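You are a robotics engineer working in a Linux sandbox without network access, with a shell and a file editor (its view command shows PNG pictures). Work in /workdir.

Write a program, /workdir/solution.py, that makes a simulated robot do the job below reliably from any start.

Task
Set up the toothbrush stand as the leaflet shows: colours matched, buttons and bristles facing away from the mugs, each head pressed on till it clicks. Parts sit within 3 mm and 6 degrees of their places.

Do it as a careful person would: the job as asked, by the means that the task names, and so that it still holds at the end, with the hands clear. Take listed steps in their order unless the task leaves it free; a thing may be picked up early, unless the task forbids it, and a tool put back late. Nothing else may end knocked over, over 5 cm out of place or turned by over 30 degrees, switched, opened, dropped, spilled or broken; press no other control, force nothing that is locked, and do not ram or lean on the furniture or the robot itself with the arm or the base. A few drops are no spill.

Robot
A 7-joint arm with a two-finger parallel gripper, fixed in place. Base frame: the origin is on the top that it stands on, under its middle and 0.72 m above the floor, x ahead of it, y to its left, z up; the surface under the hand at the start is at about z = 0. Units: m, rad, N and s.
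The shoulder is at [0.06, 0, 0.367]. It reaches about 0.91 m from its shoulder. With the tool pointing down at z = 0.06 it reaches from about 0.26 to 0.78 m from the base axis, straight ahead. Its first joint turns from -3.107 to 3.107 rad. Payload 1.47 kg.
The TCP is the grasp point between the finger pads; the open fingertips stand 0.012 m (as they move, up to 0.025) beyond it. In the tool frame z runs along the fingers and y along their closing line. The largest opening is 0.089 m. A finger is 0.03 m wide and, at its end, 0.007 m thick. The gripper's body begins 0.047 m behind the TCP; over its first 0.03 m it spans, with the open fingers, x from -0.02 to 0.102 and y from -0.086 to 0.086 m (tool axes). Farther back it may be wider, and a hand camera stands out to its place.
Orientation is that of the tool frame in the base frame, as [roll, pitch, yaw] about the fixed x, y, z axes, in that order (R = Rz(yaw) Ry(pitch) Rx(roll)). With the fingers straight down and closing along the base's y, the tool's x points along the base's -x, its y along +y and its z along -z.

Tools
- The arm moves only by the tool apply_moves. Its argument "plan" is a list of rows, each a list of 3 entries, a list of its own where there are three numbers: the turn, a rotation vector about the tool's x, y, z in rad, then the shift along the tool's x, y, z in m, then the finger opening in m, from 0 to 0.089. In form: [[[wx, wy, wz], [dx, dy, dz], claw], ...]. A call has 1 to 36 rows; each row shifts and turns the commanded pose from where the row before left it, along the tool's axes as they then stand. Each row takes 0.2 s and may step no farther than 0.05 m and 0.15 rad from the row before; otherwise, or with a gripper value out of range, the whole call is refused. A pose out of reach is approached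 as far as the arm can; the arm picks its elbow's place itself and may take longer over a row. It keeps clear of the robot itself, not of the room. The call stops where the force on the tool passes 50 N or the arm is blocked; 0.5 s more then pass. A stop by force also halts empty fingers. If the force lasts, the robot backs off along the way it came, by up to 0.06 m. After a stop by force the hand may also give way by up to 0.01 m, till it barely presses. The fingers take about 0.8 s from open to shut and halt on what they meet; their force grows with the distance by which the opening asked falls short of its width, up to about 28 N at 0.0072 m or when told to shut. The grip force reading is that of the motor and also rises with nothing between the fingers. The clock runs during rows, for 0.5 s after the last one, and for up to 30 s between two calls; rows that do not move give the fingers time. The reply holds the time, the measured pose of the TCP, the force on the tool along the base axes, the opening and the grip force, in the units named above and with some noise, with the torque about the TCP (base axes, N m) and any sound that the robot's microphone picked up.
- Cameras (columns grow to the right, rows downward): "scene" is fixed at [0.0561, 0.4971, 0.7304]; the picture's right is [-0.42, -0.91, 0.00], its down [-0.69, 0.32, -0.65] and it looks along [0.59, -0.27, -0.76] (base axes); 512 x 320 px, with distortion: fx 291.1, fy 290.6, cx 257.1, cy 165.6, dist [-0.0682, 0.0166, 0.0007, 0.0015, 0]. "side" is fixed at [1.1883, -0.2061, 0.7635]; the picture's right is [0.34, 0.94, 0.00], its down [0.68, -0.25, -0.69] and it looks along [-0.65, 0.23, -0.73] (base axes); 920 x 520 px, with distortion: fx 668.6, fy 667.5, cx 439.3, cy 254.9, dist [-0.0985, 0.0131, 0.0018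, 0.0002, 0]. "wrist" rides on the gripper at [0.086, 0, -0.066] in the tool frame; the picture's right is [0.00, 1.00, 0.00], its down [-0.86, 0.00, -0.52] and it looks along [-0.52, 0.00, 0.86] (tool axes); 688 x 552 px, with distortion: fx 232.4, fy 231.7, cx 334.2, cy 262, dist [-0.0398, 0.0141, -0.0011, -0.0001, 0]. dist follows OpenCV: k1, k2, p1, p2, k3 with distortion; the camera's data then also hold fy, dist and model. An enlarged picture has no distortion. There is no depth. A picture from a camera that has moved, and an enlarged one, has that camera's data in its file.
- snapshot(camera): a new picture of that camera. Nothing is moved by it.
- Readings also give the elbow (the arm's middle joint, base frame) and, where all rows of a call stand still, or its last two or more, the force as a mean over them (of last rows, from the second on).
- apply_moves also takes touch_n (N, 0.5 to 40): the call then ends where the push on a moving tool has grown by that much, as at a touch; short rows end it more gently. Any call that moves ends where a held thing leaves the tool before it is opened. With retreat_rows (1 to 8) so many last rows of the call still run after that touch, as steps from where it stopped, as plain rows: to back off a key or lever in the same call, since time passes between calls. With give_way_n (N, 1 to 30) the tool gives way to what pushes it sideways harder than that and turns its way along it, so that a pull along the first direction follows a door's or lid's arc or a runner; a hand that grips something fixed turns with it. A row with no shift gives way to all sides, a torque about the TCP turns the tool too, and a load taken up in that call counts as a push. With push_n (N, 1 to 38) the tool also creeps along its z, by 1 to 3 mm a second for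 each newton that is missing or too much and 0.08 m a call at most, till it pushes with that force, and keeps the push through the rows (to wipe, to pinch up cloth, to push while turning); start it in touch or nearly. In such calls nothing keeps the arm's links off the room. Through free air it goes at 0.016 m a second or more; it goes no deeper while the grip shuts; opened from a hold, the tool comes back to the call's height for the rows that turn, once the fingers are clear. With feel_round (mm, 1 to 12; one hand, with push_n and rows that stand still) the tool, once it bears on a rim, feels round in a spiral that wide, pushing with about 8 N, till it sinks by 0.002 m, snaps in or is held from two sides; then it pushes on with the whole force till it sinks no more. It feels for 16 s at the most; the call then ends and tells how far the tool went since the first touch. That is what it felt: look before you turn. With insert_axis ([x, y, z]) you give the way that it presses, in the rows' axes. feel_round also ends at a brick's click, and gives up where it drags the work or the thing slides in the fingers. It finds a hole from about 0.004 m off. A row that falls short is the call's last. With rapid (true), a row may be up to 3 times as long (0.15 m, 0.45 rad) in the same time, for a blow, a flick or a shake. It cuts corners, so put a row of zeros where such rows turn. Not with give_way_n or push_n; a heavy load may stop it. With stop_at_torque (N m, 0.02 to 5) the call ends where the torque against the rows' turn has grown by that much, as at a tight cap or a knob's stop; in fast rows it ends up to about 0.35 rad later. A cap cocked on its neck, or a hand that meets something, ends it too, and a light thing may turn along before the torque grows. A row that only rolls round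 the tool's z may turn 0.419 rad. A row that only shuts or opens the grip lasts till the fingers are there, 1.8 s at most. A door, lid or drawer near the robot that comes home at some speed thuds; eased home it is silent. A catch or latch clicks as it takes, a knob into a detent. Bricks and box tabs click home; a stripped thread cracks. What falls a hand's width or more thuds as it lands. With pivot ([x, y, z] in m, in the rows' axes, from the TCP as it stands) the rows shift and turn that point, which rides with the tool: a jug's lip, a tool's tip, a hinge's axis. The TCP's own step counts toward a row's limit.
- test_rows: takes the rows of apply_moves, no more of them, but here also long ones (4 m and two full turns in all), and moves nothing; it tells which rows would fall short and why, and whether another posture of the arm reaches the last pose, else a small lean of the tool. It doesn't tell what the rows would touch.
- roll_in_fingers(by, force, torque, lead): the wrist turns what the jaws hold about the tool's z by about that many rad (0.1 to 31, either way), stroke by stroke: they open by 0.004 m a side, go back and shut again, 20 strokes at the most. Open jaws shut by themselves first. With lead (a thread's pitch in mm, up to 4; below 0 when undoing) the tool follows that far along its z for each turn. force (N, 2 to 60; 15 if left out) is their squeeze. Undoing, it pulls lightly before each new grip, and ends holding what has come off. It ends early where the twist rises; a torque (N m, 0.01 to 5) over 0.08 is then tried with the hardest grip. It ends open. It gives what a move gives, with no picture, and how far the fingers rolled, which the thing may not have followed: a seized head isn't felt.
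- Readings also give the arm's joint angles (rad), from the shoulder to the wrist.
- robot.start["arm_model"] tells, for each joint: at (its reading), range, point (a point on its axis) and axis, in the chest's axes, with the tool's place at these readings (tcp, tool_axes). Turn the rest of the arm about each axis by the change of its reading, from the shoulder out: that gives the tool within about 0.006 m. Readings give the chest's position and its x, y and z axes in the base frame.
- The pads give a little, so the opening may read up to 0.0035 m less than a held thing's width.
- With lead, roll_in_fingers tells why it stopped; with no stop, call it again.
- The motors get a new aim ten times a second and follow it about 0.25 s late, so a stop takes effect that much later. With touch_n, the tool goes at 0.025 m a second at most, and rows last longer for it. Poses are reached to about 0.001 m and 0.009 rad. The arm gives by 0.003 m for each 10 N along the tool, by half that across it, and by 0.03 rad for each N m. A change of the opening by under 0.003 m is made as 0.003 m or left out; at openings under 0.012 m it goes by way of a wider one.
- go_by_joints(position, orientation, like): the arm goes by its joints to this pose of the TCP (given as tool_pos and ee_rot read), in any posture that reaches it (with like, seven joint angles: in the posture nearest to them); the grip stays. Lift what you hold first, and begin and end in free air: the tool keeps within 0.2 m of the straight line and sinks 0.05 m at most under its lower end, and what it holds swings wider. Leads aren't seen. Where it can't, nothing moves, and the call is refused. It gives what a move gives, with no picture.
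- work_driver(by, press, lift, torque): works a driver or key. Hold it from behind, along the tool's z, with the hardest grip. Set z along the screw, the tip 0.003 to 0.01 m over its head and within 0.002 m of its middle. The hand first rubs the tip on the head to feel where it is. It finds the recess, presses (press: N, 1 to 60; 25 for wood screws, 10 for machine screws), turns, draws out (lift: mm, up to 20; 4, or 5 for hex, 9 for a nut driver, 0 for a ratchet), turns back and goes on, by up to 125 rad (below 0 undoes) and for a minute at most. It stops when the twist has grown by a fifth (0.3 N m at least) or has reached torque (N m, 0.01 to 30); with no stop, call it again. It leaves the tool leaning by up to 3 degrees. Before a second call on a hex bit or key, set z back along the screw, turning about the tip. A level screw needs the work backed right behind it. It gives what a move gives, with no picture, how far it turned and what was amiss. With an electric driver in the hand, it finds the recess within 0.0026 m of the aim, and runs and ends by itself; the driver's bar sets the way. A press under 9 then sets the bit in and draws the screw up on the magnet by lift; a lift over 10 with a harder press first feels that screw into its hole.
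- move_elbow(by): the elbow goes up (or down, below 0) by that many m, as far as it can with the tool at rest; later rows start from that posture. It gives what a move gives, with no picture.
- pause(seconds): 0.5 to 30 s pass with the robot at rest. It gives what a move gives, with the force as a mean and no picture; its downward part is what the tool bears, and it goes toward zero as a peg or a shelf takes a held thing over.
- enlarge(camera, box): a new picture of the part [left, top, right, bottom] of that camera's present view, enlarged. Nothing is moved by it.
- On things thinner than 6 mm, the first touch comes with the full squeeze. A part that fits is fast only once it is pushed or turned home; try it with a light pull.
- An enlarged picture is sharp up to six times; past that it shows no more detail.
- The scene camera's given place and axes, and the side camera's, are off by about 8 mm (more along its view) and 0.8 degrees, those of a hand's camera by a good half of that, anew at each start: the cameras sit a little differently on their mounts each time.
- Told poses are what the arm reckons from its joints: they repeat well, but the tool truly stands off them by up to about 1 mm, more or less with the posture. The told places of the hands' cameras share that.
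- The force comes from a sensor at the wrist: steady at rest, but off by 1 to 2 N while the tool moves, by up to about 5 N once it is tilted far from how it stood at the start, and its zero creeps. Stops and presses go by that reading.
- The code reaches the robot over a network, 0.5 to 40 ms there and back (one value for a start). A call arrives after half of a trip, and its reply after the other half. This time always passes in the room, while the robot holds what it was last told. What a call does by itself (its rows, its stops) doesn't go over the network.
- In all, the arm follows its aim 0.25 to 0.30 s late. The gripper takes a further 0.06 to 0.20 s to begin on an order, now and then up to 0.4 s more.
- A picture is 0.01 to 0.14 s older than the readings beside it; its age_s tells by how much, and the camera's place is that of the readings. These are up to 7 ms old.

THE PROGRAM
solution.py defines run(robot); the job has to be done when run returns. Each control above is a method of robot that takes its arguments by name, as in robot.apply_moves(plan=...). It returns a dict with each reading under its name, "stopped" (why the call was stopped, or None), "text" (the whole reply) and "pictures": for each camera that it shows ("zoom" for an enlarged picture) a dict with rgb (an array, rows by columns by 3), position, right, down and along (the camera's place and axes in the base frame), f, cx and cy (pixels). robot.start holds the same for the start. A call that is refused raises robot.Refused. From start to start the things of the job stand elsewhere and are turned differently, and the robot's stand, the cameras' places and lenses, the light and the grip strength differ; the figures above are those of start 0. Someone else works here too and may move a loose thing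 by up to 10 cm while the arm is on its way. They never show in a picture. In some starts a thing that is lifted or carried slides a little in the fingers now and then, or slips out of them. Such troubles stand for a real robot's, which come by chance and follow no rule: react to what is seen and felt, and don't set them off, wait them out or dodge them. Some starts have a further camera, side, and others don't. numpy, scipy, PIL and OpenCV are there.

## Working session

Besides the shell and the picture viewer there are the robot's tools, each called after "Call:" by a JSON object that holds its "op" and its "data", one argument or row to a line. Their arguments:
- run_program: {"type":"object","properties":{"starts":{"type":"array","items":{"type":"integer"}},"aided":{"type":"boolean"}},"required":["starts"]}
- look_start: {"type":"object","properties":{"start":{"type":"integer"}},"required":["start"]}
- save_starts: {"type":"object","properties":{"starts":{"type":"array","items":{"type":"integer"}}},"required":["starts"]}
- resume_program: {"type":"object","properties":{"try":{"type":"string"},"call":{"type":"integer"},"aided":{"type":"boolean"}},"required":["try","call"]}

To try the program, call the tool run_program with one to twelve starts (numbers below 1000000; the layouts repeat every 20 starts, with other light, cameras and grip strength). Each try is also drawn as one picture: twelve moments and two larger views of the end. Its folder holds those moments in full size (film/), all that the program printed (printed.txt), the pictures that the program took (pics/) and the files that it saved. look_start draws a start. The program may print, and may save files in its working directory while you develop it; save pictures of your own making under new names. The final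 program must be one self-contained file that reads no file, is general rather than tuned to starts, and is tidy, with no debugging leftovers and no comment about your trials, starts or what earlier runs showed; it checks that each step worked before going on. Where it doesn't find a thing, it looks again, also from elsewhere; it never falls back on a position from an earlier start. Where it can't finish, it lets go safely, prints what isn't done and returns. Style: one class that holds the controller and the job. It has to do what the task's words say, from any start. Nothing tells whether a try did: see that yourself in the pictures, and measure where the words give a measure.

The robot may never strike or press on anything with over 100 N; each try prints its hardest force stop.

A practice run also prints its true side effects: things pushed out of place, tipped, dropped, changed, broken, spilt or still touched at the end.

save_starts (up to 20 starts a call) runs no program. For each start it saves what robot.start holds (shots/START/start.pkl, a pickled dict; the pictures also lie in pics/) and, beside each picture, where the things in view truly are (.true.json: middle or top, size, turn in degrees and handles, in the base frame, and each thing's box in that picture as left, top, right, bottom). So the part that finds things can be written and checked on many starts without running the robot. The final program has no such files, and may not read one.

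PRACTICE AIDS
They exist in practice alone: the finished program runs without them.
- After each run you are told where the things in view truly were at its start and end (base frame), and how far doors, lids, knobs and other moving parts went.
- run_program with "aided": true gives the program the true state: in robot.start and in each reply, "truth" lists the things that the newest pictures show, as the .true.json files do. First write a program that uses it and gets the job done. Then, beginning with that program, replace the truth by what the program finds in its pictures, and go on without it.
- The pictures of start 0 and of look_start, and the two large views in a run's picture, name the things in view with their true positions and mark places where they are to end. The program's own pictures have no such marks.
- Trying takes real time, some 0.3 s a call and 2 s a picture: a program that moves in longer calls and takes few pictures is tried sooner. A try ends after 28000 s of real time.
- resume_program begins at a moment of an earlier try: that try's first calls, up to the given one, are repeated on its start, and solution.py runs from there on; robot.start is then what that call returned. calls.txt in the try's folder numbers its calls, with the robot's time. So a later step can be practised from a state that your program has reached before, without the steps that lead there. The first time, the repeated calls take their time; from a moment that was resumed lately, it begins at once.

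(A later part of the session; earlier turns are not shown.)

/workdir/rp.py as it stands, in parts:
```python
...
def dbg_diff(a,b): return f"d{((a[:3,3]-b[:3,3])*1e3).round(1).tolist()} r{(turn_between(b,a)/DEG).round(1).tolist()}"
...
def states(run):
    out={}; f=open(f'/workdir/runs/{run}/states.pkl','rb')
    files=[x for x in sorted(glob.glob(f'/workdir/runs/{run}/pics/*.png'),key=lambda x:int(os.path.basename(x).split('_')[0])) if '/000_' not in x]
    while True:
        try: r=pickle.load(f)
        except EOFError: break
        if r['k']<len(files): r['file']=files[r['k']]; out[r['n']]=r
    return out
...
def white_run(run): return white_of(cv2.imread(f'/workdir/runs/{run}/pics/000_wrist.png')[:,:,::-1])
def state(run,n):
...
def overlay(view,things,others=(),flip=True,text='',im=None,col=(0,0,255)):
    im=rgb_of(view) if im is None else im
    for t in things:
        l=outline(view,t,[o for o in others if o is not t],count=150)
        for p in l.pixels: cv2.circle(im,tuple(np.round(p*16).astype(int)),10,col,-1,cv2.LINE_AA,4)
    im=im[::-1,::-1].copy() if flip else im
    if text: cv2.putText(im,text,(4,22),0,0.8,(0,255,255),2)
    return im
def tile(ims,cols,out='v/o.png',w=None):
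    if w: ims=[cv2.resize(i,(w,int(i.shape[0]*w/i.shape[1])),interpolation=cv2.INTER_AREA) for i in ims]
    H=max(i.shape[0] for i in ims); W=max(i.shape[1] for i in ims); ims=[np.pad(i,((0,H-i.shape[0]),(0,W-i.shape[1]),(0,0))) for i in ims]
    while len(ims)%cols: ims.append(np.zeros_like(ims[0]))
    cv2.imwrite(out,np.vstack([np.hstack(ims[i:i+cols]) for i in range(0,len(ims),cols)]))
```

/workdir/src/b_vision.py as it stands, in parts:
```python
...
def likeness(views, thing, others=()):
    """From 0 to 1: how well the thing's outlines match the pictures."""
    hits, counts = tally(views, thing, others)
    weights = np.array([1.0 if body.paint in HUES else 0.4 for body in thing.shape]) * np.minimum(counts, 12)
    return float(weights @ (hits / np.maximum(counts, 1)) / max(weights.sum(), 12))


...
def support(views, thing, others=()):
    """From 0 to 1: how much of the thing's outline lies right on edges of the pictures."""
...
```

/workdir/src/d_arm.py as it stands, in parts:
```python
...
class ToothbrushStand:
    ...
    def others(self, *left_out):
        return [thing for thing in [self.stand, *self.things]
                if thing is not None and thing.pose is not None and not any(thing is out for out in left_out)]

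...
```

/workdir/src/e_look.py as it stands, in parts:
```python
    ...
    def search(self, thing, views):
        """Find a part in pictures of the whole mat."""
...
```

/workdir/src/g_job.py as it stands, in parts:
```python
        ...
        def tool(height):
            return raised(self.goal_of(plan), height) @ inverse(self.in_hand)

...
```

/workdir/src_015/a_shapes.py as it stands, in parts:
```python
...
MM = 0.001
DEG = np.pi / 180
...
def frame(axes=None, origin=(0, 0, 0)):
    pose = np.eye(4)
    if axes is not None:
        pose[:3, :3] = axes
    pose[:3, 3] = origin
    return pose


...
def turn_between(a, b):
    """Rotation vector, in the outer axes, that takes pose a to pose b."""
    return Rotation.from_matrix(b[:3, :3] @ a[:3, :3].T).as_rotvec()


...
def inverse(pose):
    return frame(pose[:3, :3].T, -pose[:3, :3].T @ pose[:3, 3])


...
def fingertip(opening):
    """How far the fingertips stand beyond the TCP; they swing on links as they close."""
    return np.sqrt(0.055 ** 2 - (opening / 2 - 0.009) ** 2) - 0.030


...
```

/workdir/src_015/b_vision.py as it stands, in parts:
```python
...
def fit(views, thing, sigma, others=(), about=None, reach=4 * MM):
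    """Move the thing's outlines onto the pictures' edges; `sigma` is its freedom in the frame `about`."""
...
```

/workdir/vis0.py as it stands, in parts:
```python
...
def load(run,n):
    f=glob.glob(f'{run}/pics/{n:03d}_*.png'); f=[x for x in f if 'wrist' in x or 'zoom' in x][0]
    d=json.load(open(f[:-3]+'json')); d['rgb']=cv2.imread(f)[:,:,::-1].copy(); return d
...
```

View /workdir/v/o.png

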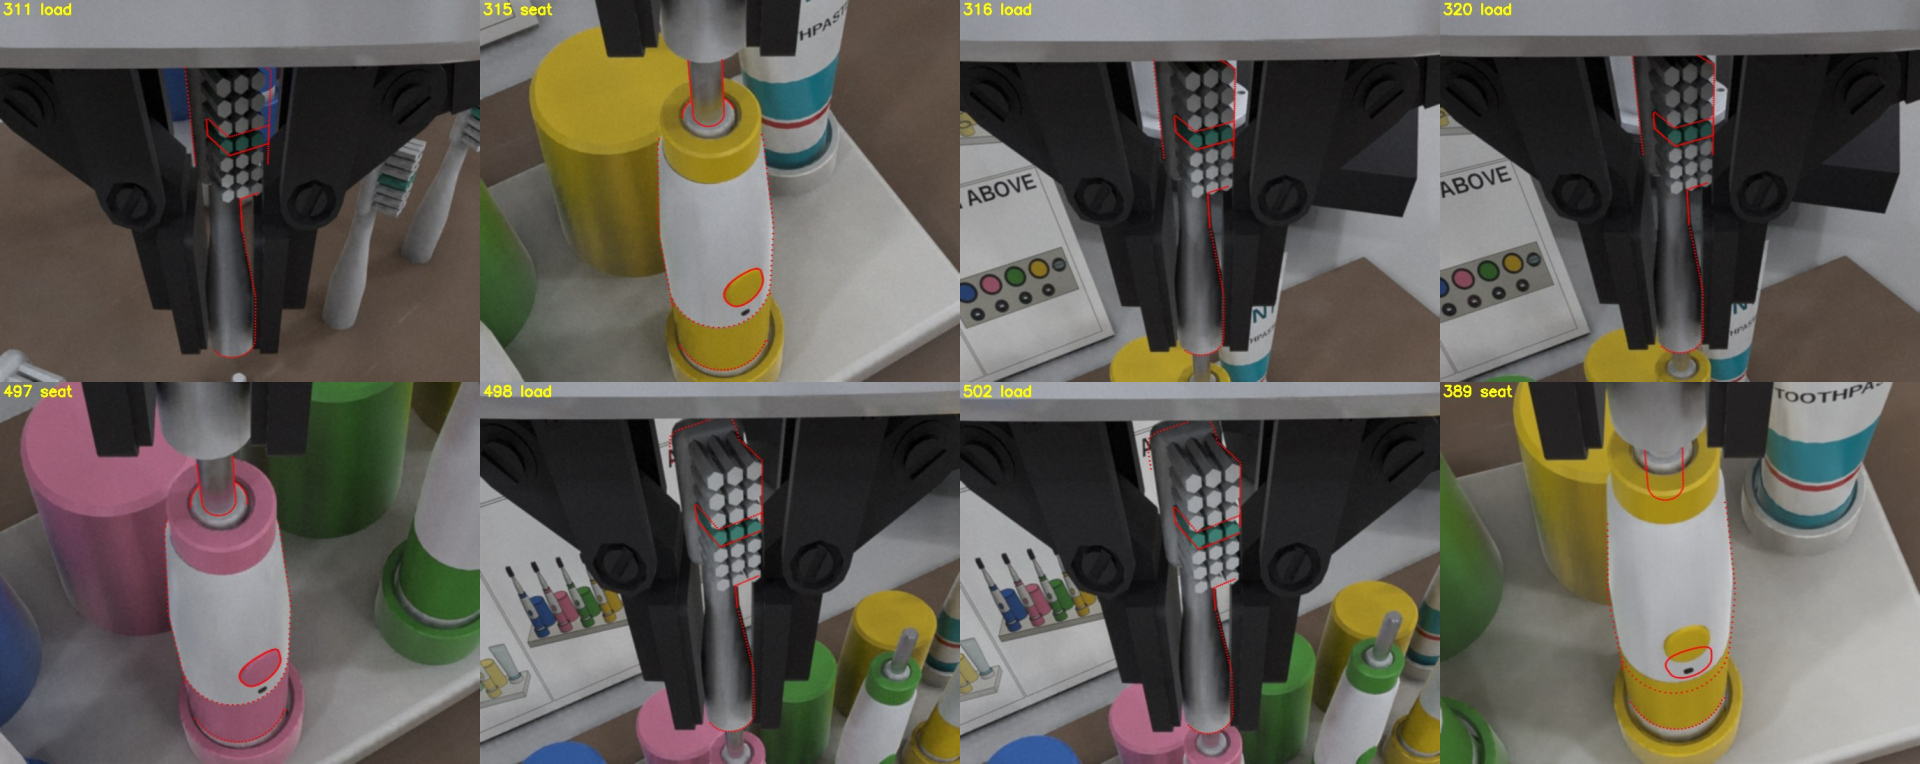

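```bash
cd /workdir && grep -H "slipped out" runs/0{0,1}[0-9]_start*/printed.txt 2>/dev/null | grep -v "^runs/015" | cut -c1-120 | head -20; cat t22.py t25.py sr.py sb.py | cut -c1-220; cat rp.py dry.py | cut -c1-200
```

```text
runs/016_start413/printed.txt:the green mug slipped out of the fingers
runs/016_start414/printed.txt:the pink mug slipped out of the fingers
runs/016_start419/printed.txt:the pink mug slipped out of the fingers
# rescue plans for lying parts
from dry import *
import sys
rng=np.random.default_rng(int(sys.argv[1]))
for trial in range(int(sys.argv[2])):
    s=int(rng.integers(20)); j=job(s); kind=ORDER[trial%5]
    for t in j.things:
        if ORDER.index(t.kind)<ORDER.index(kind):
            t.seat=j.seats(t)[0]; t.pose=j.seat_pose(t.kind,t.seat); t.done=True
    t=[x for x in j.things if x.kind==kind][0]
    for _ in range(200):
        spot=j.floor[rng.integers(len(j.floor))]; yaw=rng.uniform(0,6.28)
        ax=turn(UP*yaw)@turn([np.pi/2+{'mug':0.055,'head':0.03}.get(kind,0),0,0])@turn(UP*(rng.uniform(0,6.28) if kind!='tube' else 0))
        rest=frame(ax,-ax@UP*HEIGHT[kind]/2); rest=raised(rest,-lowest(t.shape,rest)); pose=shifted(rest,spot)
        if distance_to(t.shape,carry(inverse(pose),j.obstacles(t)))>0.004: break
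    t.pose=pose
    for x in j.things:
        if x is not t and not x.done: x.tries=0
    t0=time.time(); out=play(j,True,most=3)
    print(s,kind,'at r %.2f'%np.hypot(*spot[:2]),'axis-az %.0f'%(wrap(np.arctan2(*pose[1::-1,2])-j.azimuth(pose))/DEG),f'{time.time()-t0:.0f}s',' | '.join(o for o in out if 'LEFT' not in o)[:260],flush=True)
from dry import *
from sr import job_at, tour_views
def real(run,n,s,name=None):
    j0=job(s); j=job_at(run,n)
    j0.stand,j0.surveyed,j0.things=j.stand,j.stand.pose,j.things
    st=j.stand.pose
    j0.clutter=carry(st,[(x,0.21+z*0.5,z-0.026) for x in np.arange(-0.26,0.2,0.012) for z in np.arange(0,0.29,0.012)])
    return j0
for run,n,s in (('015_start305',426,5),('015_start317',181,17),('015_start307',313,7)):
    j=real(run,n,s)
    if s==7: t=j.part('tube',None); j.search(t,tour_views(run,n))
    for t in j.things:
        if t.pose is not None and not t.seat and (is_lying(t) or t.pose[2,3]>0.012): print(t.name, show(inverse(j.stand.pose)@t.pose))
    t0=time.time(); print(run,' | '.join(play(j,True,most=4))[:400],time.time()-t0,flush=True)
from rp import *
def tour_views(run,n):
    S=states(run); ns=[k for k in sorted(S) if k<=n][::-1]; out=[]; last=None
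    for k in ns:
        if last is not None and last-k>2: break
        last=k
        if 'wrist' in S[k]['file']: out.append(k)
        if len(out)==6: break
    return [state(run,k)[1] for k in out[::-1]]
def colours(run):
    return tuple(re.findall(r'search (\w+) mug',open(f'runs/{run}/log.txt').read())[:4])
def job_at(run,n):
    S=states(run); k=min(k for k in S if k>n); j,_=state(run,k); j.stand=new_thing('stand',colours(run),j.stand.pose); j.held=None
    return j
if __name__=='__main__':
    run,n,name=sys.argv[1],int(sys.argv[2]),sys.argv[3]
    views=tour_views(run,n); j=job_at(run,n); print([v.n for v in views])
    t=next(t for t in j.things if t.name==name and (t.pose is None or name!='head'))
    QUIET[0]=None; t.pose=None; t.seat=None; t0=time.time(); j.search(t,views); print(time.time()-t0)
    tile([overlay(v,[t] if t.pose is not None else [],j.others(t)) for v in views],3,w=560)
from sr import *
def cases():
    seen=set(); out=[]
    for d in sorted(glob.glob('runs/015_start*')):
        run=d[5:]; L=open(d+'/log.txt').read().splitlines(); lastsearch={}
        for l in L:
            m=re.match(r'\[\d+\|c(\d+)\] (.*)',l)
            if not m: continue
            n=int(m[1])
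            if n>900: break
            if m[2].startswith('still there') or m[2].startswith('cal'): tourend=n
            t=re.match(r'truth (.*?) (\[.*\]) (\S+) (\S+)',m[2])
            if t:
                c=np.array(eval(t[2])); w=t[1].split()
                name='tube' if 'toothpaste' in t[1] else 'head' if 'head' in t[1] else w[0]+' '+('mug' if 'mug' in t[1] else 'handle' if 'handle' in t[1] else 'ring' if 'ring' in t[1] else '?')
                key=(run,name,tuple((c/0.02).round()))
                if key not in seen and c[2]>-0.02 and '?' not in name: seen.add(key); out.append((run,tourend,n,name,c,float(t[4])))
    return out
if __name__=='__main__':
    C=cases(); print(len(C)); part=int(sys.argv[1]); only=sys.argv[2:] 
    for i,(run,n0,n,name,c,tilt) in enumerate(C):
        if (only and str(i) not in only) or (not only and i%2!=part): continue
        try: views=tour_views(run,n0); j=job_at(run,n)
        except ValueError: continue
        cand=[t for t in j.things if t.name==name]
        t=min(cand,key=lambda t:0.03 if t.pose is None else np.linalg.norm(skin(t).mean(0)-c))
        t.pose=None; t.seat=None; t0=time.time(); QUIET[0]=None if only else True; j.search(t,views)
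        err=None if t.pose is None else np.linalg.norm(carry(t.pose,UP*HEIGHT[t.kind]/2)-c)*1e3
        print(i,run,n0,name,c,tilt,'MISS' if err is None else f"{'BAD' if err>10 else 'ok'} err {err:.0f} tilt {tilt_of(t.pose)/DEG:.0f} q {quality(views,t,j.others(t)):.2f}",f'{time.time()-t0:.1f}s',flush=True)
        if only: tile([overlay(v,[t] if t.pose is not None else [],j.others(t)) for v in views],3,w=560)
import json,glob,time,sys,pickle,os,re,functools
_src=''.join(open(f).read()+'\n' for f in sorted(glob.glob('/workdir/src/[a-z]_*.py')))
exec(compile(_src,'src','exec'))
np.set_printoptions(precision=4,suppress=True,linewidth=170)
QUIET=[True]
def dbg(*a):
    if not QUIET[0]: print(*a)
def dbg2(*a):
    if QUIET[0] is None: print('  .',*a)
def dbg_draw(*a,**k): pass
def dbg_view(*a): pass
def dbg_reply(*a): pass
def dbg_diff(a,b): return f"d{((a[:3,3]-b[:3,3])*1e3).round(1).tolist()} r{(turn_between(b,a)/DEG).round(1).tolist()}"
def dbg_grasp(g): return f"lean {-np.arcsin(g[2,0]):.1f} heading {(np.arctan2(g[1,1],g[0,1])/DEG-90)%360:.0f}"
def show(p): return 'None' if p is None else f"({p[0,3]*1e3:.1f},{p[1,3]*1e3:.1f},{p[2,3]*1e3:.1f}) yaw {yaw_of(p)/DEG:.1f} tilt {tilt_of(p)/DEG:.1f}"
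@functools.lru_cache(None)
def states(run):
    out={}; f=open(f'/workdir/runs/{run}/states.pkl','rb')
    files=[x for x in sorted(glob.glob(f'/workdir/runs/{run}/pics/*.png'),key=lambda x:int(os.path.basename(x).split('_')[0])) if '/000_' not in x]
    while True:
        try: r=pickle.load(f)
        except EOFError: break
        if r['k']<len(files): r['file']=files[r['k']]; out[r['n']]=r
    return out
def loadpic(f):
    d=json.load(open(f[:-3]+'json')); d['rgb']=cv2.imread(f)[:,:,::-1].copy(); return d
@functools.lru_cache(None)
def white_run(run): return white_of(cv2.imread(f'/workdir/runs/{run}/pics/000_wrist.png')[:,:,::-1])
def state(run,n):
    r=states(run)[n]; j=ToothbrushStand.__new__(ToothbrushStand)
    j.tool,j.mount,j.correction,j.white,j.opening,j.in_hand=r['tool'],r['mount'],r['cor'],white_run(run),r['opening'],r['in_hand']
    j.mat=8*MM; j.grip=0; j.reply={'gripper_force':28,'stopped':None}; j.clutter=np.empty((0,3))
    j.stand=new_thing('stand',COLOURS,r['stand']); j.things=[]
    for k,c,p,s,d in r['things']:
        t=new_thing(k,c,p); t.seat,t.done=s,d; j.things.append(t)
    j.surveyed=r['stand']; j.mistaken=[]; j.floor=np.empty((0,3)); j.held=None if r['held'] is None else j.things[r['held']]
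    v=make_view(loadpic(r['file']),j.white); v.pose=v.told@j.correction; v.n=n
    v.hand=[SimpleNamespace(pose=j.tool,shape=hand_shape(round(j.opening,3)))]
    j.look=lambda at=None: v
    return j,v
def loglines(run,word):
    for l in open(f'/workdir/runs/{run}/log.txt'):
        m=re.match(r'\[\d+\|c(\d+)\] '+word+r' (.*)',l)
        if m: yield int(m[1]),m[2]
def rgb_of(view): return (cv2.cvtColor(view.lab,cv2.COLOR_Lab2BGR)*255).clip(0,255).astype(np.uint8)
def overlay(view,things,others=(),flip=True,text='',im=None,col=(0,0,255)):
    im=rgb_of(view) if im is None else im
    for t in things:
        l=outline(view,t,[o for o in others if o is not t],count=150)
        for p in l.pixels: cv2.circle(im,tuple(np.round(p*16).astype(int)),10,col,-1,cv2.LINE_AA,4)
    im=im[::-1,::-1].copy() if flip else im
    if text: cv2.putText(im,text,(4,22),0,0.8,(0,255,255),2)
    return im
def tile(ims,cols,out='v/o.png',w=None):
    if w: ims=[cv2.resize(i,(w,int(i.shape[0]*w/i.shape[1])),interpolation=cv2.INTER_AREA) for i in ims]
    H=max(i.shape[0] for i in ims); W=max(i.shape[1] for i in ims); ims=[np.pad(i,((0,H-i.shape[0]),(0,W-i.shape[1]),(0,0))) for i in ims]
    while len(ims)%cols: ims.append(np.zeros_like(ims[0]))
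    cv2.imwrite(out,np.vstack([np.hstack(ims[i:i+cols]) for i in range(0,len(ims),cols)]))
from rp import *
np.set_printoptions(precision=2,suppress=True,linewidth=160)
L=pickle.load(open('layouts.pkl','rb'))
def job(s):
    r=SimpleNamespace(start=pickle.load(open(f'shots/{s}/start.pkl','rb')))
    j=ToothbrushStand(r); st,things=L[s]
    j.stand=new_thing('stand',COLOURS,st); j.surveyed=st; j.things=[new_thing(*t) for t in things]
    j.clutter=carry(st,[(x,0.21+z*0.5,z-0.026) for x in np.arange(-0.26,0.2,0.012) for z in np.arange(0,0.29,0.012)])
    j.clutter=np.vstack([j.clutter,[t.pose[:3,3]+UP*z for t in j.things if t.kind=='head' for z in (.005,.015)]])
    j.floor=j.floor_between(np.array([t.pose[:2,3] for t in j.others()]))
    j.tool=j.viewpoint(st[:3,3],0,0,0.35)
    return j
def play(j,verbose=False,most=40):
    out=[]
    for _ in range(most):
        t1=time.time(); p=j.next_plan(); dt=time.time()-t1
        if not p: break
        t=p.thing; g=t.pose@p.grasp; t.tries+=1; kind=t.kind
        lean=-np.arcsin(p.grasp[2,0]); msg=f'{t.kind[:2]}{(t.colour or p.seat or "-")[0]}{"" if p.seat else " ASIDE"} c{p.cost:.1f} l{lean:.1f} h{(np.arctan2(p.grasp[1,1],p.grasp[0,1])/DEG-90)%360:.0f
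        if is_lying(t): msg+=f' L pick {-np.arcsin(g[2,0]):.1f} put {-np.arcsin((p.goal@p.grasp)[2,0]):.1f} tilt {tilt_of(p.goal)/DEG:.0f}'
        j.grip=j.opening=p.width+.016
        h=j.above(t,g); r=j.route(h); msg+='' if r else ' !ROUTE1'
        j.held=t; j.in_hand=inverse(p.grasp); j.opening=p.width; j.grip=0; t.seat=None
        j.tool=raised(g,0.035 if kind=='head' else 0.022); h=raised(p.goal@p.grasp,ENTRY[kind]*bool(p.seat)+0.022); r=j.route(h); msg+='' if r else ' !ROUTE2'
        if r and verbose: msg+=f' top{max(x[2,3] for x in r)-h[2,3]:.2f}'
        j.held=None; t.pose=p.goal; t.done=bool(p.seat); t.seat=p.seat; j.tool=j.above(t,p.goal@p.grasp)
        if not p.seat and kind=='ring' and tilt_of(t.pose)<0.8: t.pose=upright(*t.pose[:2,3],j.mat)
        if verbose or p.cost>1.5 or '!' in msg or not p.seat or dt>8: out.append(msg)
    left=[(t.name,t.pose[:2,3].round(2).tolist()) for t in j.things if not t.done]
    if left: out.append(f'!!LEFT {left}')
    return out
if __name__=='__main__':
  for s in map(int,sys.argv[1:]):
    j=job(s); t0=time.time(); out=play(j,len(sys.argv)==2)
    print(s,f'{time.time()-t0:.0f}s',' | '.join(out),flush=True)
```

```bash
cd /workdir && cat > t30.py <<'E'
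from rp import *
part=int(sys.argv[1]); out=[]
for run in sorted(os.path.basename(d) for p in ('013','014','016') for d in glob.glob(f'runs/{p}_start*'))[part::2]:
    if '414' in run: continue
    groups=[]; cur=None
    for l in open(f'runs/{run}/log.txt'):
        m=re.match(r'\[\d+\|c(\d+)\] (\w+) (.*)',l)
        if not m: continue
        if m[2]=='PLAN': cur=dict(n=[],down=[]) if m[3].startswith('head') and 'None' not in m[3] else None; groups+=[cur] if cur else []
        elif cur and m[2]=='down': cur['down'].append(round(eval(re.search(r'd(\[.*?\])',m[3])[1])[2]))
        elif cur and m[2]=='load' and not cur['down']: cur['n'].append(int(m[1]))
    for g in groups:
        if not g['n']: continue
        anchor=states(run)[g['n'][0]]['in_hand']; n=g['n'][-1]
        j,v=state(run,n); t=j.held; known=j.tool@anchor; others=j.others(t)
        about=j.tool@frame(None,(0,0,fingertip(j.opening)-8*MM)); res=[]
        for sg in ((1,0.7,0.4,1.5,0.4,0.5),(1,0.7,1,1.5,1,0.5),(1,0.7,3,1.5,3,0.5)):
            t.pose=known; s=fit([v],t,np.array(sg)*[MM,MM,MM,DEG,DEG,DEG],others,about,reach=2*MM)
            e=inverse(j.tool)@t.pose; res.append(np.r_[s,(e[:3,3]-anchor[:3,3])*1e3,turn_between(anchor,e)[1]/DEG])
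        out.append((run[-3:],n,g['down'],np.array(res)))
pickle.dump(out,open(f'v/t30_{part}.pkl','wb'))
E
(python3 t30.py 0 & python3 t30.py 1; wait) ; python3 - <<'E'
import pickle,numpy as np
np.set_printoptions(precision=2,suppress=True,linewidth=170)
R=pickle.load(open('/workdir/v/t30_0.pkl','rb'))+pickle.load(open('/workdir/v/t30_1.pkl','rb'))
A=np.array([r[3] for r in R]); print(len(A)); print('mean',A.mean(0)); print('std',A.std(0))
for r in R:
    a=r[3]
    if a[2,0]-a[0,0]>0.1 or len(r[2])>1 or r[2][0]>14 or r[2][0]<10: print(r[0],r[1],r[2],*a)
E
```

```text
94
mean [[ 1.12 -0.11  0.11  0.12  0.08]
 [ 1.13 -0.27  0.11  0.39  0.33]
 [ 1.14 -0.37  0.11  0.59  0.58]]
std [[0.2  0.57 0.62 0.28 0.28]
 [0.2  0.68 0.62 0.51 0.52]
 [0.2  0.7  0.63 0.76 0.94]]
100 316 [20, 20, 14] [ 1.34  0.2   0.54 -0.   -0.11] [ 1.34  0.27  0.53 -0.17 -0.25] [ 1.36  0.34  0.51 -0.3  -0.38]
201 383 [20, 19, 13] [ 1.03 -1.69 -0.56  0.22 -0.41] [ 1.05 -1.92 -0.54  0.14 -0.74] [ 1.04 -1.94 -0.52  0.06 -0.87]
201 438 [19, 12] [ 1.48 -0.33 -0.79 -0.01  0.02] [ 1.48 -0.36 -0.79  0.04  0.06] [ 1.48 -0.36 -0.79  0.03  0.06]
208 371 [9] [ 1.01 -0.88  0.1   0.08 -0.2 ] [ 0.99 -1.21  0.11  0.41 -0.85] [ 1.02 -0.92  0.11  0.07 -0.26]
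208 471 [9] [ 1.13 -0.32 -0.42  0.42 -0.15] [ 1.17 -0.65 -0.35  0.9   0.26] [ 1.21 -1.13 -0.31  1.67  1.12]
210 355 [17, 12] [ 0.79  0.39 -0.83 -0.14  0.36] [ 0.83  0.37 -0.84  0.39  1.17] [ 0.85 -0.38 -0.67  1.57  2.38]
218 313 [5] [ 1.13 -0.44 -0.12  0.2   0.02] [ 1.13 -0.57 -0.07  0.39  0.24] [ 1.13 -0.66 -0.11  0.53  0.33]
218 362 [9] [ 1.37 -0.55  0.66  0.9   0.08] [ 1.34 -1.07  0.62  1.65  0.52] [ 1.4  -1.17  0.62  1.77  0.58]
403 314 [16] [ 1.05 -0.61  0.07  0.13 -0.05] [ 1.08 -0.95 -0.07  0.74  0.43] [ 1.15 -1.61 -0.43  2.49  2.19]
403 390 [8] [ 0.76 -0.18  1.12 -0.32  0.31] [ 0.76 -0.14  1.07 -0.3   0.38] [ 0.75 -0.29  1.06 -0.05  0.56]
411 316 [15] [ 0.96  1.3   0.58 -0.19  0.51] [0.97 1.37 0.55 0.03 0.95] [0.97 1.06 0.49 0.56 1.4 ]
411 498 [16] [ 0.57  0.1   1.59 -0.26  0.38] [ 0.61  0.76  1.55 -0.19  0.94] [0.6  0.57 1.52 0.22 1.33]
415 355 [11] [ 1.01 -0.16  0.77  0.35 -0.06] [ 1.08 -1.02  0.93  1.61  1.02] [ 1.14 -1.57  1.02  2.52  2.01]
415 412 [9] [ 1.41  0.64  0.17 -0.1   0.43] [ 1.42  0.8   0.19 -0.26  0.38] [ 1.42  0.92  0.2  -0.42  0.31]
102 470 [20, 21, 15] [ 1.1   0.57 -1.22  0.01  0.04] [ 1.09  0.73 -1.11 -0.31 -0.29] [ 1.09  0.86 -1.09 -0.57 -0.52]
205 316 [18, 13] [ 0.91 -1.82 -0.91  1.1   0.36] [ 0.96 -1.94 -0.97  1.35  0.86] [ 0.96 -1.94 -0.96  1.37  0.94]
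212 322 [18, 10] [ 1.28 -0.16  0.36  0.02 -0.04] [ 1.29 -0.26  0.33  0.16  0.08] [ 1.29 -0.27  0.33  0.17  0.08]
402 467 [11] [ 1.01 -0.4   0.5   0.26 -0.01] [ 1.08 -0.99  0.57  1.06  1.12] [1.13 0.3  0.71 1.83 3.84]
404 352 [9] [1.26 0.29 0.65 0.38 0.03] [ 1.28 -0.03  0.62  0.83  0.3 ] [ 1.28 -0.13  0.63  1.03  0.61]
412 322 [12] [ 1.13 -1.12  0.56  0.38 -0.68] [ 1.3  -2.39  0.65  1.92 -0.01] [ 1.3  -2.49  0.65  2.07  0.09]
418 453 [11] [ 1.04  0.02 -0.56  0.06 -0.12] [ 1.19 -1.34 -0.47  1.6   0.28] [ 1.2  -1.52 -0.47  1.83  0.36]
```

```bash
cd /workdir && python3 - <<'E'
import re,glob,numpy as np
for d in sorted(glob.glob('runs/01[346]_start*')):
    if '414' in d: continue
    g=None
    for l in open(d+'/log.txt'):
        m=re.match(r'\[\d+\|c(\d+)\] load (.*?) ([\d.]+) ([\d.]+) .* d(\[.*?\]) r(\[.*?\])',l)
        if '] PLAN' in l: g=re.search(r'lean \S+',l)[0]
        if m and (np.linalg.norm(eval(m[5]))>3.3 or np.linalg.norm(eval(m[6]))>4): print(d[-3:],m[1],m[2],g,m[3],m[4],m[5],m[6])
E
```

```text
205 183 yellow handle lean 0.1 1.64 1.64 [0.6, -0.7, 3.6] [0.5, 0.3, 2.4]
208 139 pink handle lean 0.3 1.55 1.55 [0.5, -1.0, 2.0] [1.9, 0.7, 4.2]
208 179 yellow handle lean 0.1 0.26 1.52 [-0.3, 2.1, 21.1] [-1.8, -0.9, -8.6]
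212 209 pink handle lean 0.1 0.53 1.35 [1.6, 0.3, 12.5] [-0.3, -0.4, -0.1]
218 115 tube lean 0.1 1.06 1.3 [-1.5, -0.5, 1.5] [1.3, -1.0, -3.9]
402 52 green mug lean 0.1 1.17 1.67 [1.6, -0.4, 13.1] [0.1, 0.6, 0.0]
404 94 green mug lean -0.0 0.49 1.71 [0.4, 0.9, 21.4] [0.1, -0.2, 0.0]
411 437 head lean -0.0 1.15 1.15 [-0.4, 1.0, -2.7] [-1.7, -3.9, 0.2]
413 523 head lean -0.0 1.15 1.15 [2.7, -0.2, 1.7] [-0.0, 4.4, -0.1]
413 526 head lean -0.0 1.23 1.23 [-3.2, 0.2, -1.1] [-0.1, -4.0, 0.1]
415 350 head lean -0.0 1.18 1.18 [-1.7, 0.8, 2.9] [-0.4, 1.8, -0.3]
415 412 head lean -0.4 1.41 1.41 [-3.0, -0.3, 3.7] [0.5, 1.6, -0.6]
419 170 yellow handle lean 0.1 1.69 1.69 [0.2, 0.3, 4.2] [-0.1, 0.0, -1.1]
```

```bash
cd /workdir && cat > t31.py <<'E'
from rp import *
part=int(sys.argv[1]); out=[]
for run in sorted(os.path.basename(d) for p in ('013','014','016') for d in glob.glob(f'runs/{p}_start*'))[part::2]:
    if '414' in run: continue
    groups=[]; cur=None
    for l in open(f'runs/{run}/log.txt'):
        m=re.match(r'\[\d+\|c(\d+)\] (\w+) (.*)',l)
        if not m: continue
        if m[2]=='PLAN': cur=dict(n=[],down=[]) if m[3].startswith('head') and 'None' not in m[3] else None; groups+=[cur] if cur else []
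        elif cur and m[2]=='down': cur['down'].append(round(eval(re.search(r'd(\[.*?\])',m[3])[1])[2]))
        elif cur and m[2]=='load' and not cur['down']: cur['n'].append(int(m[1]))
    for g in groups:
        if not g['n']: continue
        anchor=states(run)[g['n'][0]]['in_hand']; res=[]; S=[state(run,n) for n in g['n']]
        for sg in ((1,0.7,3,1.5,3,0.5),(0.7,0.7,3,1,0.3,0.5),(0.4,0.7,3,0.5,0.2,0.5)):
            cur=anchor
            for j,v in S:
                t=j.held; others=j.others(t); about=j.tool@frame(None,(0,0,fingertip(j.opening)-8*MM))
                t.pose=j.tool@cur; s=fit([v],t,np.array(sg)*[MM,MM,MM,DEG,DEG,DEG],others,about,reach=2*MM)
                if s>0.7: cur=inverse(j.tool)@t.pose
            res.append(np.r_[s,(cur[:3,3]-anchor[:3,3])*1e3,turn_between(anchor,cur)[:2]/DEG])
        out.append((run[-3:],g['n'][-1],g['down'],np.array(res)))
pickle.dump(out,open(f'v/t30_{part}.pkl','wb'))
E
(python3 t31.py 0 & python3 t31.py 1; wait) ; python3 - <<'E'
import pickle,numpy as np
np.set_printoptions(precision=1,suppress=True,linewidth=170)
R=pickle.load(open('/workdir/v/t30_0.pkl','rb'))+pickle.load(open('/workdir/v/t30_1.pkl','rb'))
A=np.array([r[3] for r in R]); print(len(A)); print('mean',A.mean(0).round(2).tolist()); print('std',A.std(0).round(2).tolist())
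for r in R:
    a=r[3]
    if a[0,0]-a[2,0]>0.15 or len(r[2])>1 or r[2][0]>14 or r[2][0]<10: print(r[0],r[1],r[2],*a)
E
```

```text
94
mean [[1.16, -0.76, 0.09, 1.08, 0.06, 1.08], [1.14, -0.38, 0.09, 0.39, 0.08, 0.27], [1.13, -0.21, 0.1, 0.21, 0.06, 0.11]]
std [[0.18, 0.96, 0.62, 1.05, 0.68, 1.01], [0.19, 0.85, 0.63, 0.69, 0.62, 0.24], [0.19, 0.55, 0.61, 0.61, 0.55, 0.14]]
100 316 [20, 20, 14] [ 1.4  0.4  0.5 -0.4 -0.1 -0.5] [ 1.3  0.2  0.5 -0.  -0.1 -0.1] [ 1.3  0.1  0.5  0.1 -0.1 -0.1]
201 383 [20, 19, 13] [ 1.1 -2.3 -0.6  0.5 -1.  -0.6] [ 1.  -2.3 -0.6  0.6 -1.  -0.3] [ 1.  -0.6 -0.5  0.1 -1.   0.1]
201 438 [19, 12] [ 1.5 -0.4 -0.8  0.  -0.8  0.1] [ 1.5 -0.3 -0.8 -0.  -0.8  0. ] [ 1.5 -0.2 -0.8 -0.1 -0.7 -0. ]
208 371 [9] [ 1.2 -3.5  0.3  3.7 -1.5  2.7] [ 1.  -1.4  0.1  0.6 -0.9  0. ] [ 1.  -1.   0.1  0.2 -0.8 -0.2]
208 471 [9] [ 1.2 -1.5 -0.3  2.3 -0.2  1.7] [ 1.1 -0.7 -0.5  0.9  0.1  0.2] [ 1.1 -0.5 -0.5  0.7  0.2  0. ]
210 355 [17, 12] [ 0.9 -0.8 -0.7  2.1  0.6  2.9] [ 0.8  0.7 -0.9 -0.3  1.   0.4] [ 0.8  0.1 -0.8 -0.2  0.8  0.1]
218 313 [5] [ 1.1 -0.7 -0.1  0.6  0.3  0.4] [ 1.1 -0.6 -0.1  0.4  0.2  0.2] [ 1.2 -0.4 -0.1  0.2  0.2  0.1]
218 362 [9] [ 1.4 -1.4  0.6  2.   0.2  0.7] [ 1.4 -1.3  0.6  2.   0.2  0.7] [ 1.4 -1.2  0.7  1.7  0.6  0.3]
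403 314 [16] [ 1.2 -2.5 -0.1  3.   1.1  2.4] [ 1.1 -1.1 -0.1  0.8  1.4  0.4] [ 1.  -0.4 -0.1  0.1  1.5  0. ]
403 390 [8] [ 0.7  0.2  1.2 -0.7 -2.   0.1] [ 0.7  0.5  1.2 -1.1 -1.5 -0. ] [ 0.7  0.3  1.1 -0.9 -1.4  0. ]
411 316 [15] [ 1.1 -0.6  0.8  3.2  0.7  3.8] [ 1.1  1.6  0.7 -0.3  0.9  0.4] [1.  0.  0.7 0.1 0.8 0. ]
411 498 [16] [0.6 0.  0.  0.  0.  0. ] [0.6 0.  0.  0.  0.  0. ] [0.6 0.  0.  0.  0.  0. ]
415 412 [9] [ 1.4 -2.2 -0.2  3.5  1.   1.9] [ 1.4  1.1  0.2 -0.6  0.6  0.2] [ 1.4  0.9  0.2 -0.4  0.6  0.3]
102 470 [20, 21, 15] [ 1.1  1.5 -1.2 -1.3 -0.6 -1.1] [ 1.1  0.8 -1.2 -0.1 -0.5  0. ] [ 1.1  0.6 -1.1 -0.  -0.6  0.1]
205 316 [18, 13] [ 1.  -2.1 -1.   1.4  0.8  1. ] [ 1.  -2.2 -1.   1.4  0.8  0.7] [ 0.8 -0.5 -0.8  0.6  0.3  0. ]
212 322 [18, 10] [ 1.3 -0.4  0.3  0.4  0.3  0.2] [ 1.3 -0.1  0.4 -0.1  0.2 -0.2] [ 1.3 -0.1  0.4 -0.   0.2 -0.1]
404 352 [9] [ 1.3 -0.9  0.8  2.1  0.1  1.5] [ 1.3 -0.   0.7  0.8  0.3  0.2] [1.3 0.  0.6 0.7 0.3 0.1]
```

```bash
cd /workdir && cat > t32.py <<'E'
from rp import *
run='016_start411'
print(states(run)[498]['white'],white_run(run))
for l in open(f'runs/{run}/log.txt'):
    if re.search(r'c(48[4-9]|49[0-8])\] (load|sight)',l): print(l.strip()[:170])
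ims=[]
for n in (493,495,498):
    if n not in states(run): continue
    j,v=state(run,n); t=j.held; others=j.others(t); about=j.tool@frame(None,(0,0,fingertip(j.opening)-8*MM))
    t.pose=j.tool@j.in_hand; print(n,likeness([v],t,others),support([v],t,others)); ims.append(overlay(v,[t],others))
    s=fit([v],t,np.array((1,.7,3,1.5,3,.5))*[MM,MM,MM,DEG,DEG,DEG],others,about,reach=2*MM); print(s,dbg_diff(inverse(j.tool)@t.pose,j.in_hand)); ims.append(overlay(v,[t],others))
tile(ims,3,w=640)
E
python3 t32.py
```

```text
[1.0199 0.9955 0.9847] [1.0199 0.9955 0.9847]
[837|c487] sight head 1.55 (765.0,-72.5,8.0) yaw 156.0 tilt 0.0 d[-1.8, -2.1, 0.0] r[0.0, 0.0, 3.9]
[844|c490] sight head 1.48 (764.7,-72.7,8.0) yaw 156.0 tilt 0.0 d[-0.3, -0.1, 0.0] r[0.0, 0.0, 0.0]
[847|c493] load head 0.68 1.13 (764.8,-73.3,41.0) yaw 156.1 tilt 3.0 change d[-0.6, -0.2, 2.0] r[2.8, 1.3, 0.2]
[854|c495] load head 1.06 1.06 (513.1,19.9,222.3) yaw 135.4 tilt 0.8 change d[0.1, 1.2, 0.6] r[-0.8, 0.4, 0.0]
[858|c498] load head 1.03 1.03 (514.3,21.2,183.0) yaw 135.2 tilt 0.4 change d[-0.4, -0.2, -0.1] r[-0.1, 0.2, 0.1]
493 0.3941520467836257 0.21088481098373593
0.680793728937849 d[0.8, 1.7, 0.0] r[-1.0, 1.2, -0.0]
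495 0.5640204865556978 0.44225067177970967
1.0596985502783556 d[0.1, 1.2, 0.6] r[-0.8, 0.4, 0.0]
498 0.6328767123287672 0.38932204015529975
1.0274492401196649 d[-0.4, -0.2, -0.1] r[-0.1, 0.2, 0.1]
```

View /workdir/v/o.png

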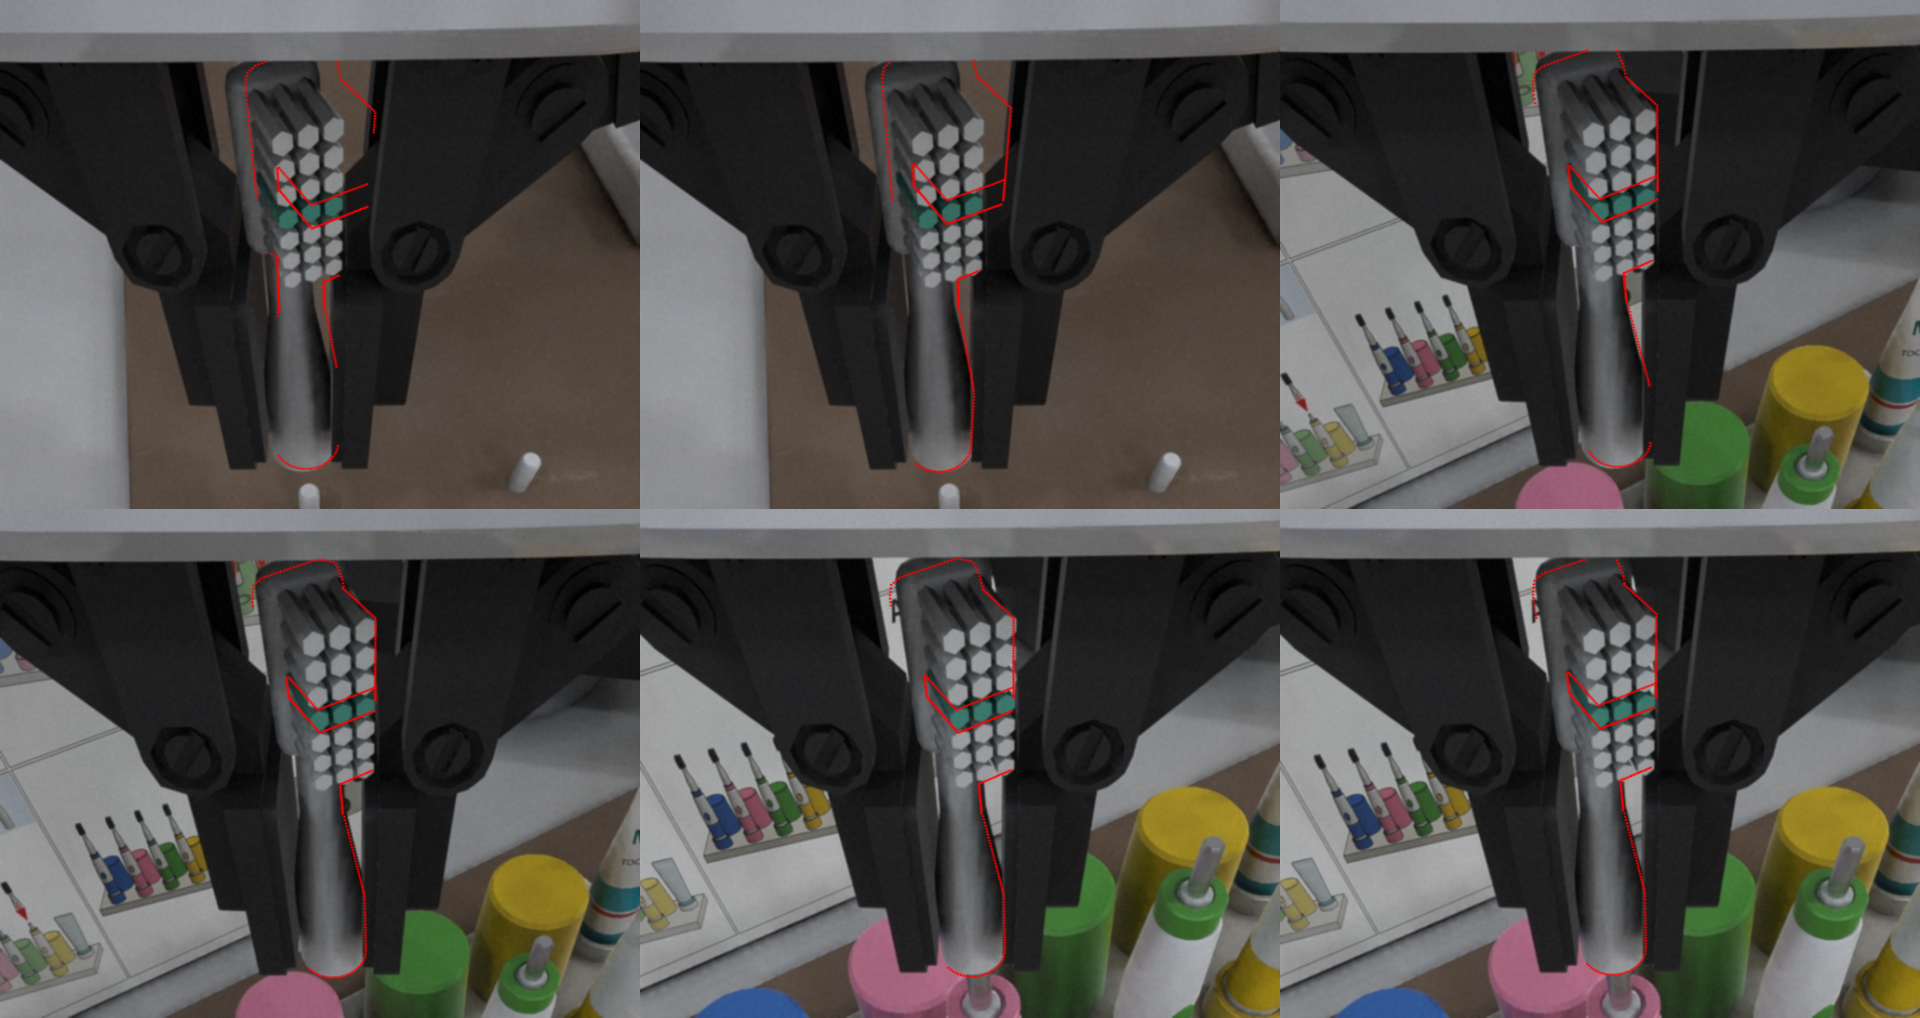

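```bash
cd /workdir && python3 - <<'E'
import re,glob,numpy as np,collections
S=collections.defaultdict(list)
for d in sorted(glob.glob('runs/01[3456]_start*')):
    if '414' in d: continue
    for l in open(d+'/log.txt'):
        m=re.match(r'\[\d+\|c(\d+)\] (placed|seat|sight|still there) (.*?) (\[.*?\]|[\d.]+) ',l)
        if m:
            v=eval(m[4]); v=max(v) if isinstance(v,list) else v
            S[m[2],m[3].split()[-1]].append((v,d[-3:],m[1]))
for k,v in sorted(S.items()):
    v.sort(); print(k,len(v),'p5 %.2f'%v[len(v)//20][0],[f'{a:.2f}:{b}/{c}' for a,b,c in v if a<0.95][-9:])
E
```

```text
('placed', 'handle') 127 p5 1.57 []
('placed', 'head') 262 p5 1.02 ['0.20:411/514', '0.35:411/331', '0.55:403/358', '0.57:415/450', '0.58:415/420', '0.60:403/401', '0.83:313/837', '0.84:415/434']
('placed', 'mug') 135 p5 1.52 []
('placed', 'ring') 118 p5 1.45 []
('placed', 'tube') 27 p5 1.13 []
('seat', 'handle') 242 p5 1.13 ['0.07:314/783', '0.65:403/389', '0.91:418/452']
('seat', 'stand') 318 p5 1.46 ['0.13:300/280']
('sight', 'handle') 456 p5 1.41 ['0.31:313/394', '0.93:314/454']
('sight', 'head') 589 p5 1.02 ['0.72:317/1924', '0.72:317/1965', '0.73:317/1904', '0.80:317/1944', '0.87:416/456', '0.88:418/499', '0.92:205/359', '0.92:205/449', '0.94:218/396']
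('sight', 'mug') 336 p5 1.21 ['0.00:209/65', '0.00:302/250', '0.00:302/281', '0.00:302/312', '0.00:302/343', '0.00:302/374', '0.00:302/45', '0.00:402/86', '0.94:302/396']
('sight', 'ring') 393 p5 1.54 ['0.00:206/219', '0.00:418/294']
('sight', 'tube') 113 p5 0.69 ['0.59:315/226', '0.64:315/294', '0.65:315/214', '0.66:314/206', '0.69:319/281', '0.69:319/350', '0.71:314/276', '0.72:307/293', '0.83:307/280']
('still there', 'handle') 407 p5 1.45 []
('still there', 'head') 415 p5 1.02 ['0.88:319/113', '0.88:319/301', '0.89:319/212', '0.90:413/106', '0.91:311/312', '0.92:311/275', '0.92:311/390', '0.92:411/604', '0.92:413/142']
('still there', 'mug') 399 p5 1.48 ['0.01:302/218', '0.01:302/218', '0.60:302/218']
('still there', 'ring') 403 p5 1.42 ['0.00:317/409', '0.02:317/173', '0.35:311/275', '0.37:319/212', '0.39:305/250', '0.48:314/227', '0.53:314/418', '0.55:307/70', '0.57:313/416']
('still there', 'tube') 85 p5 1.10 []
```

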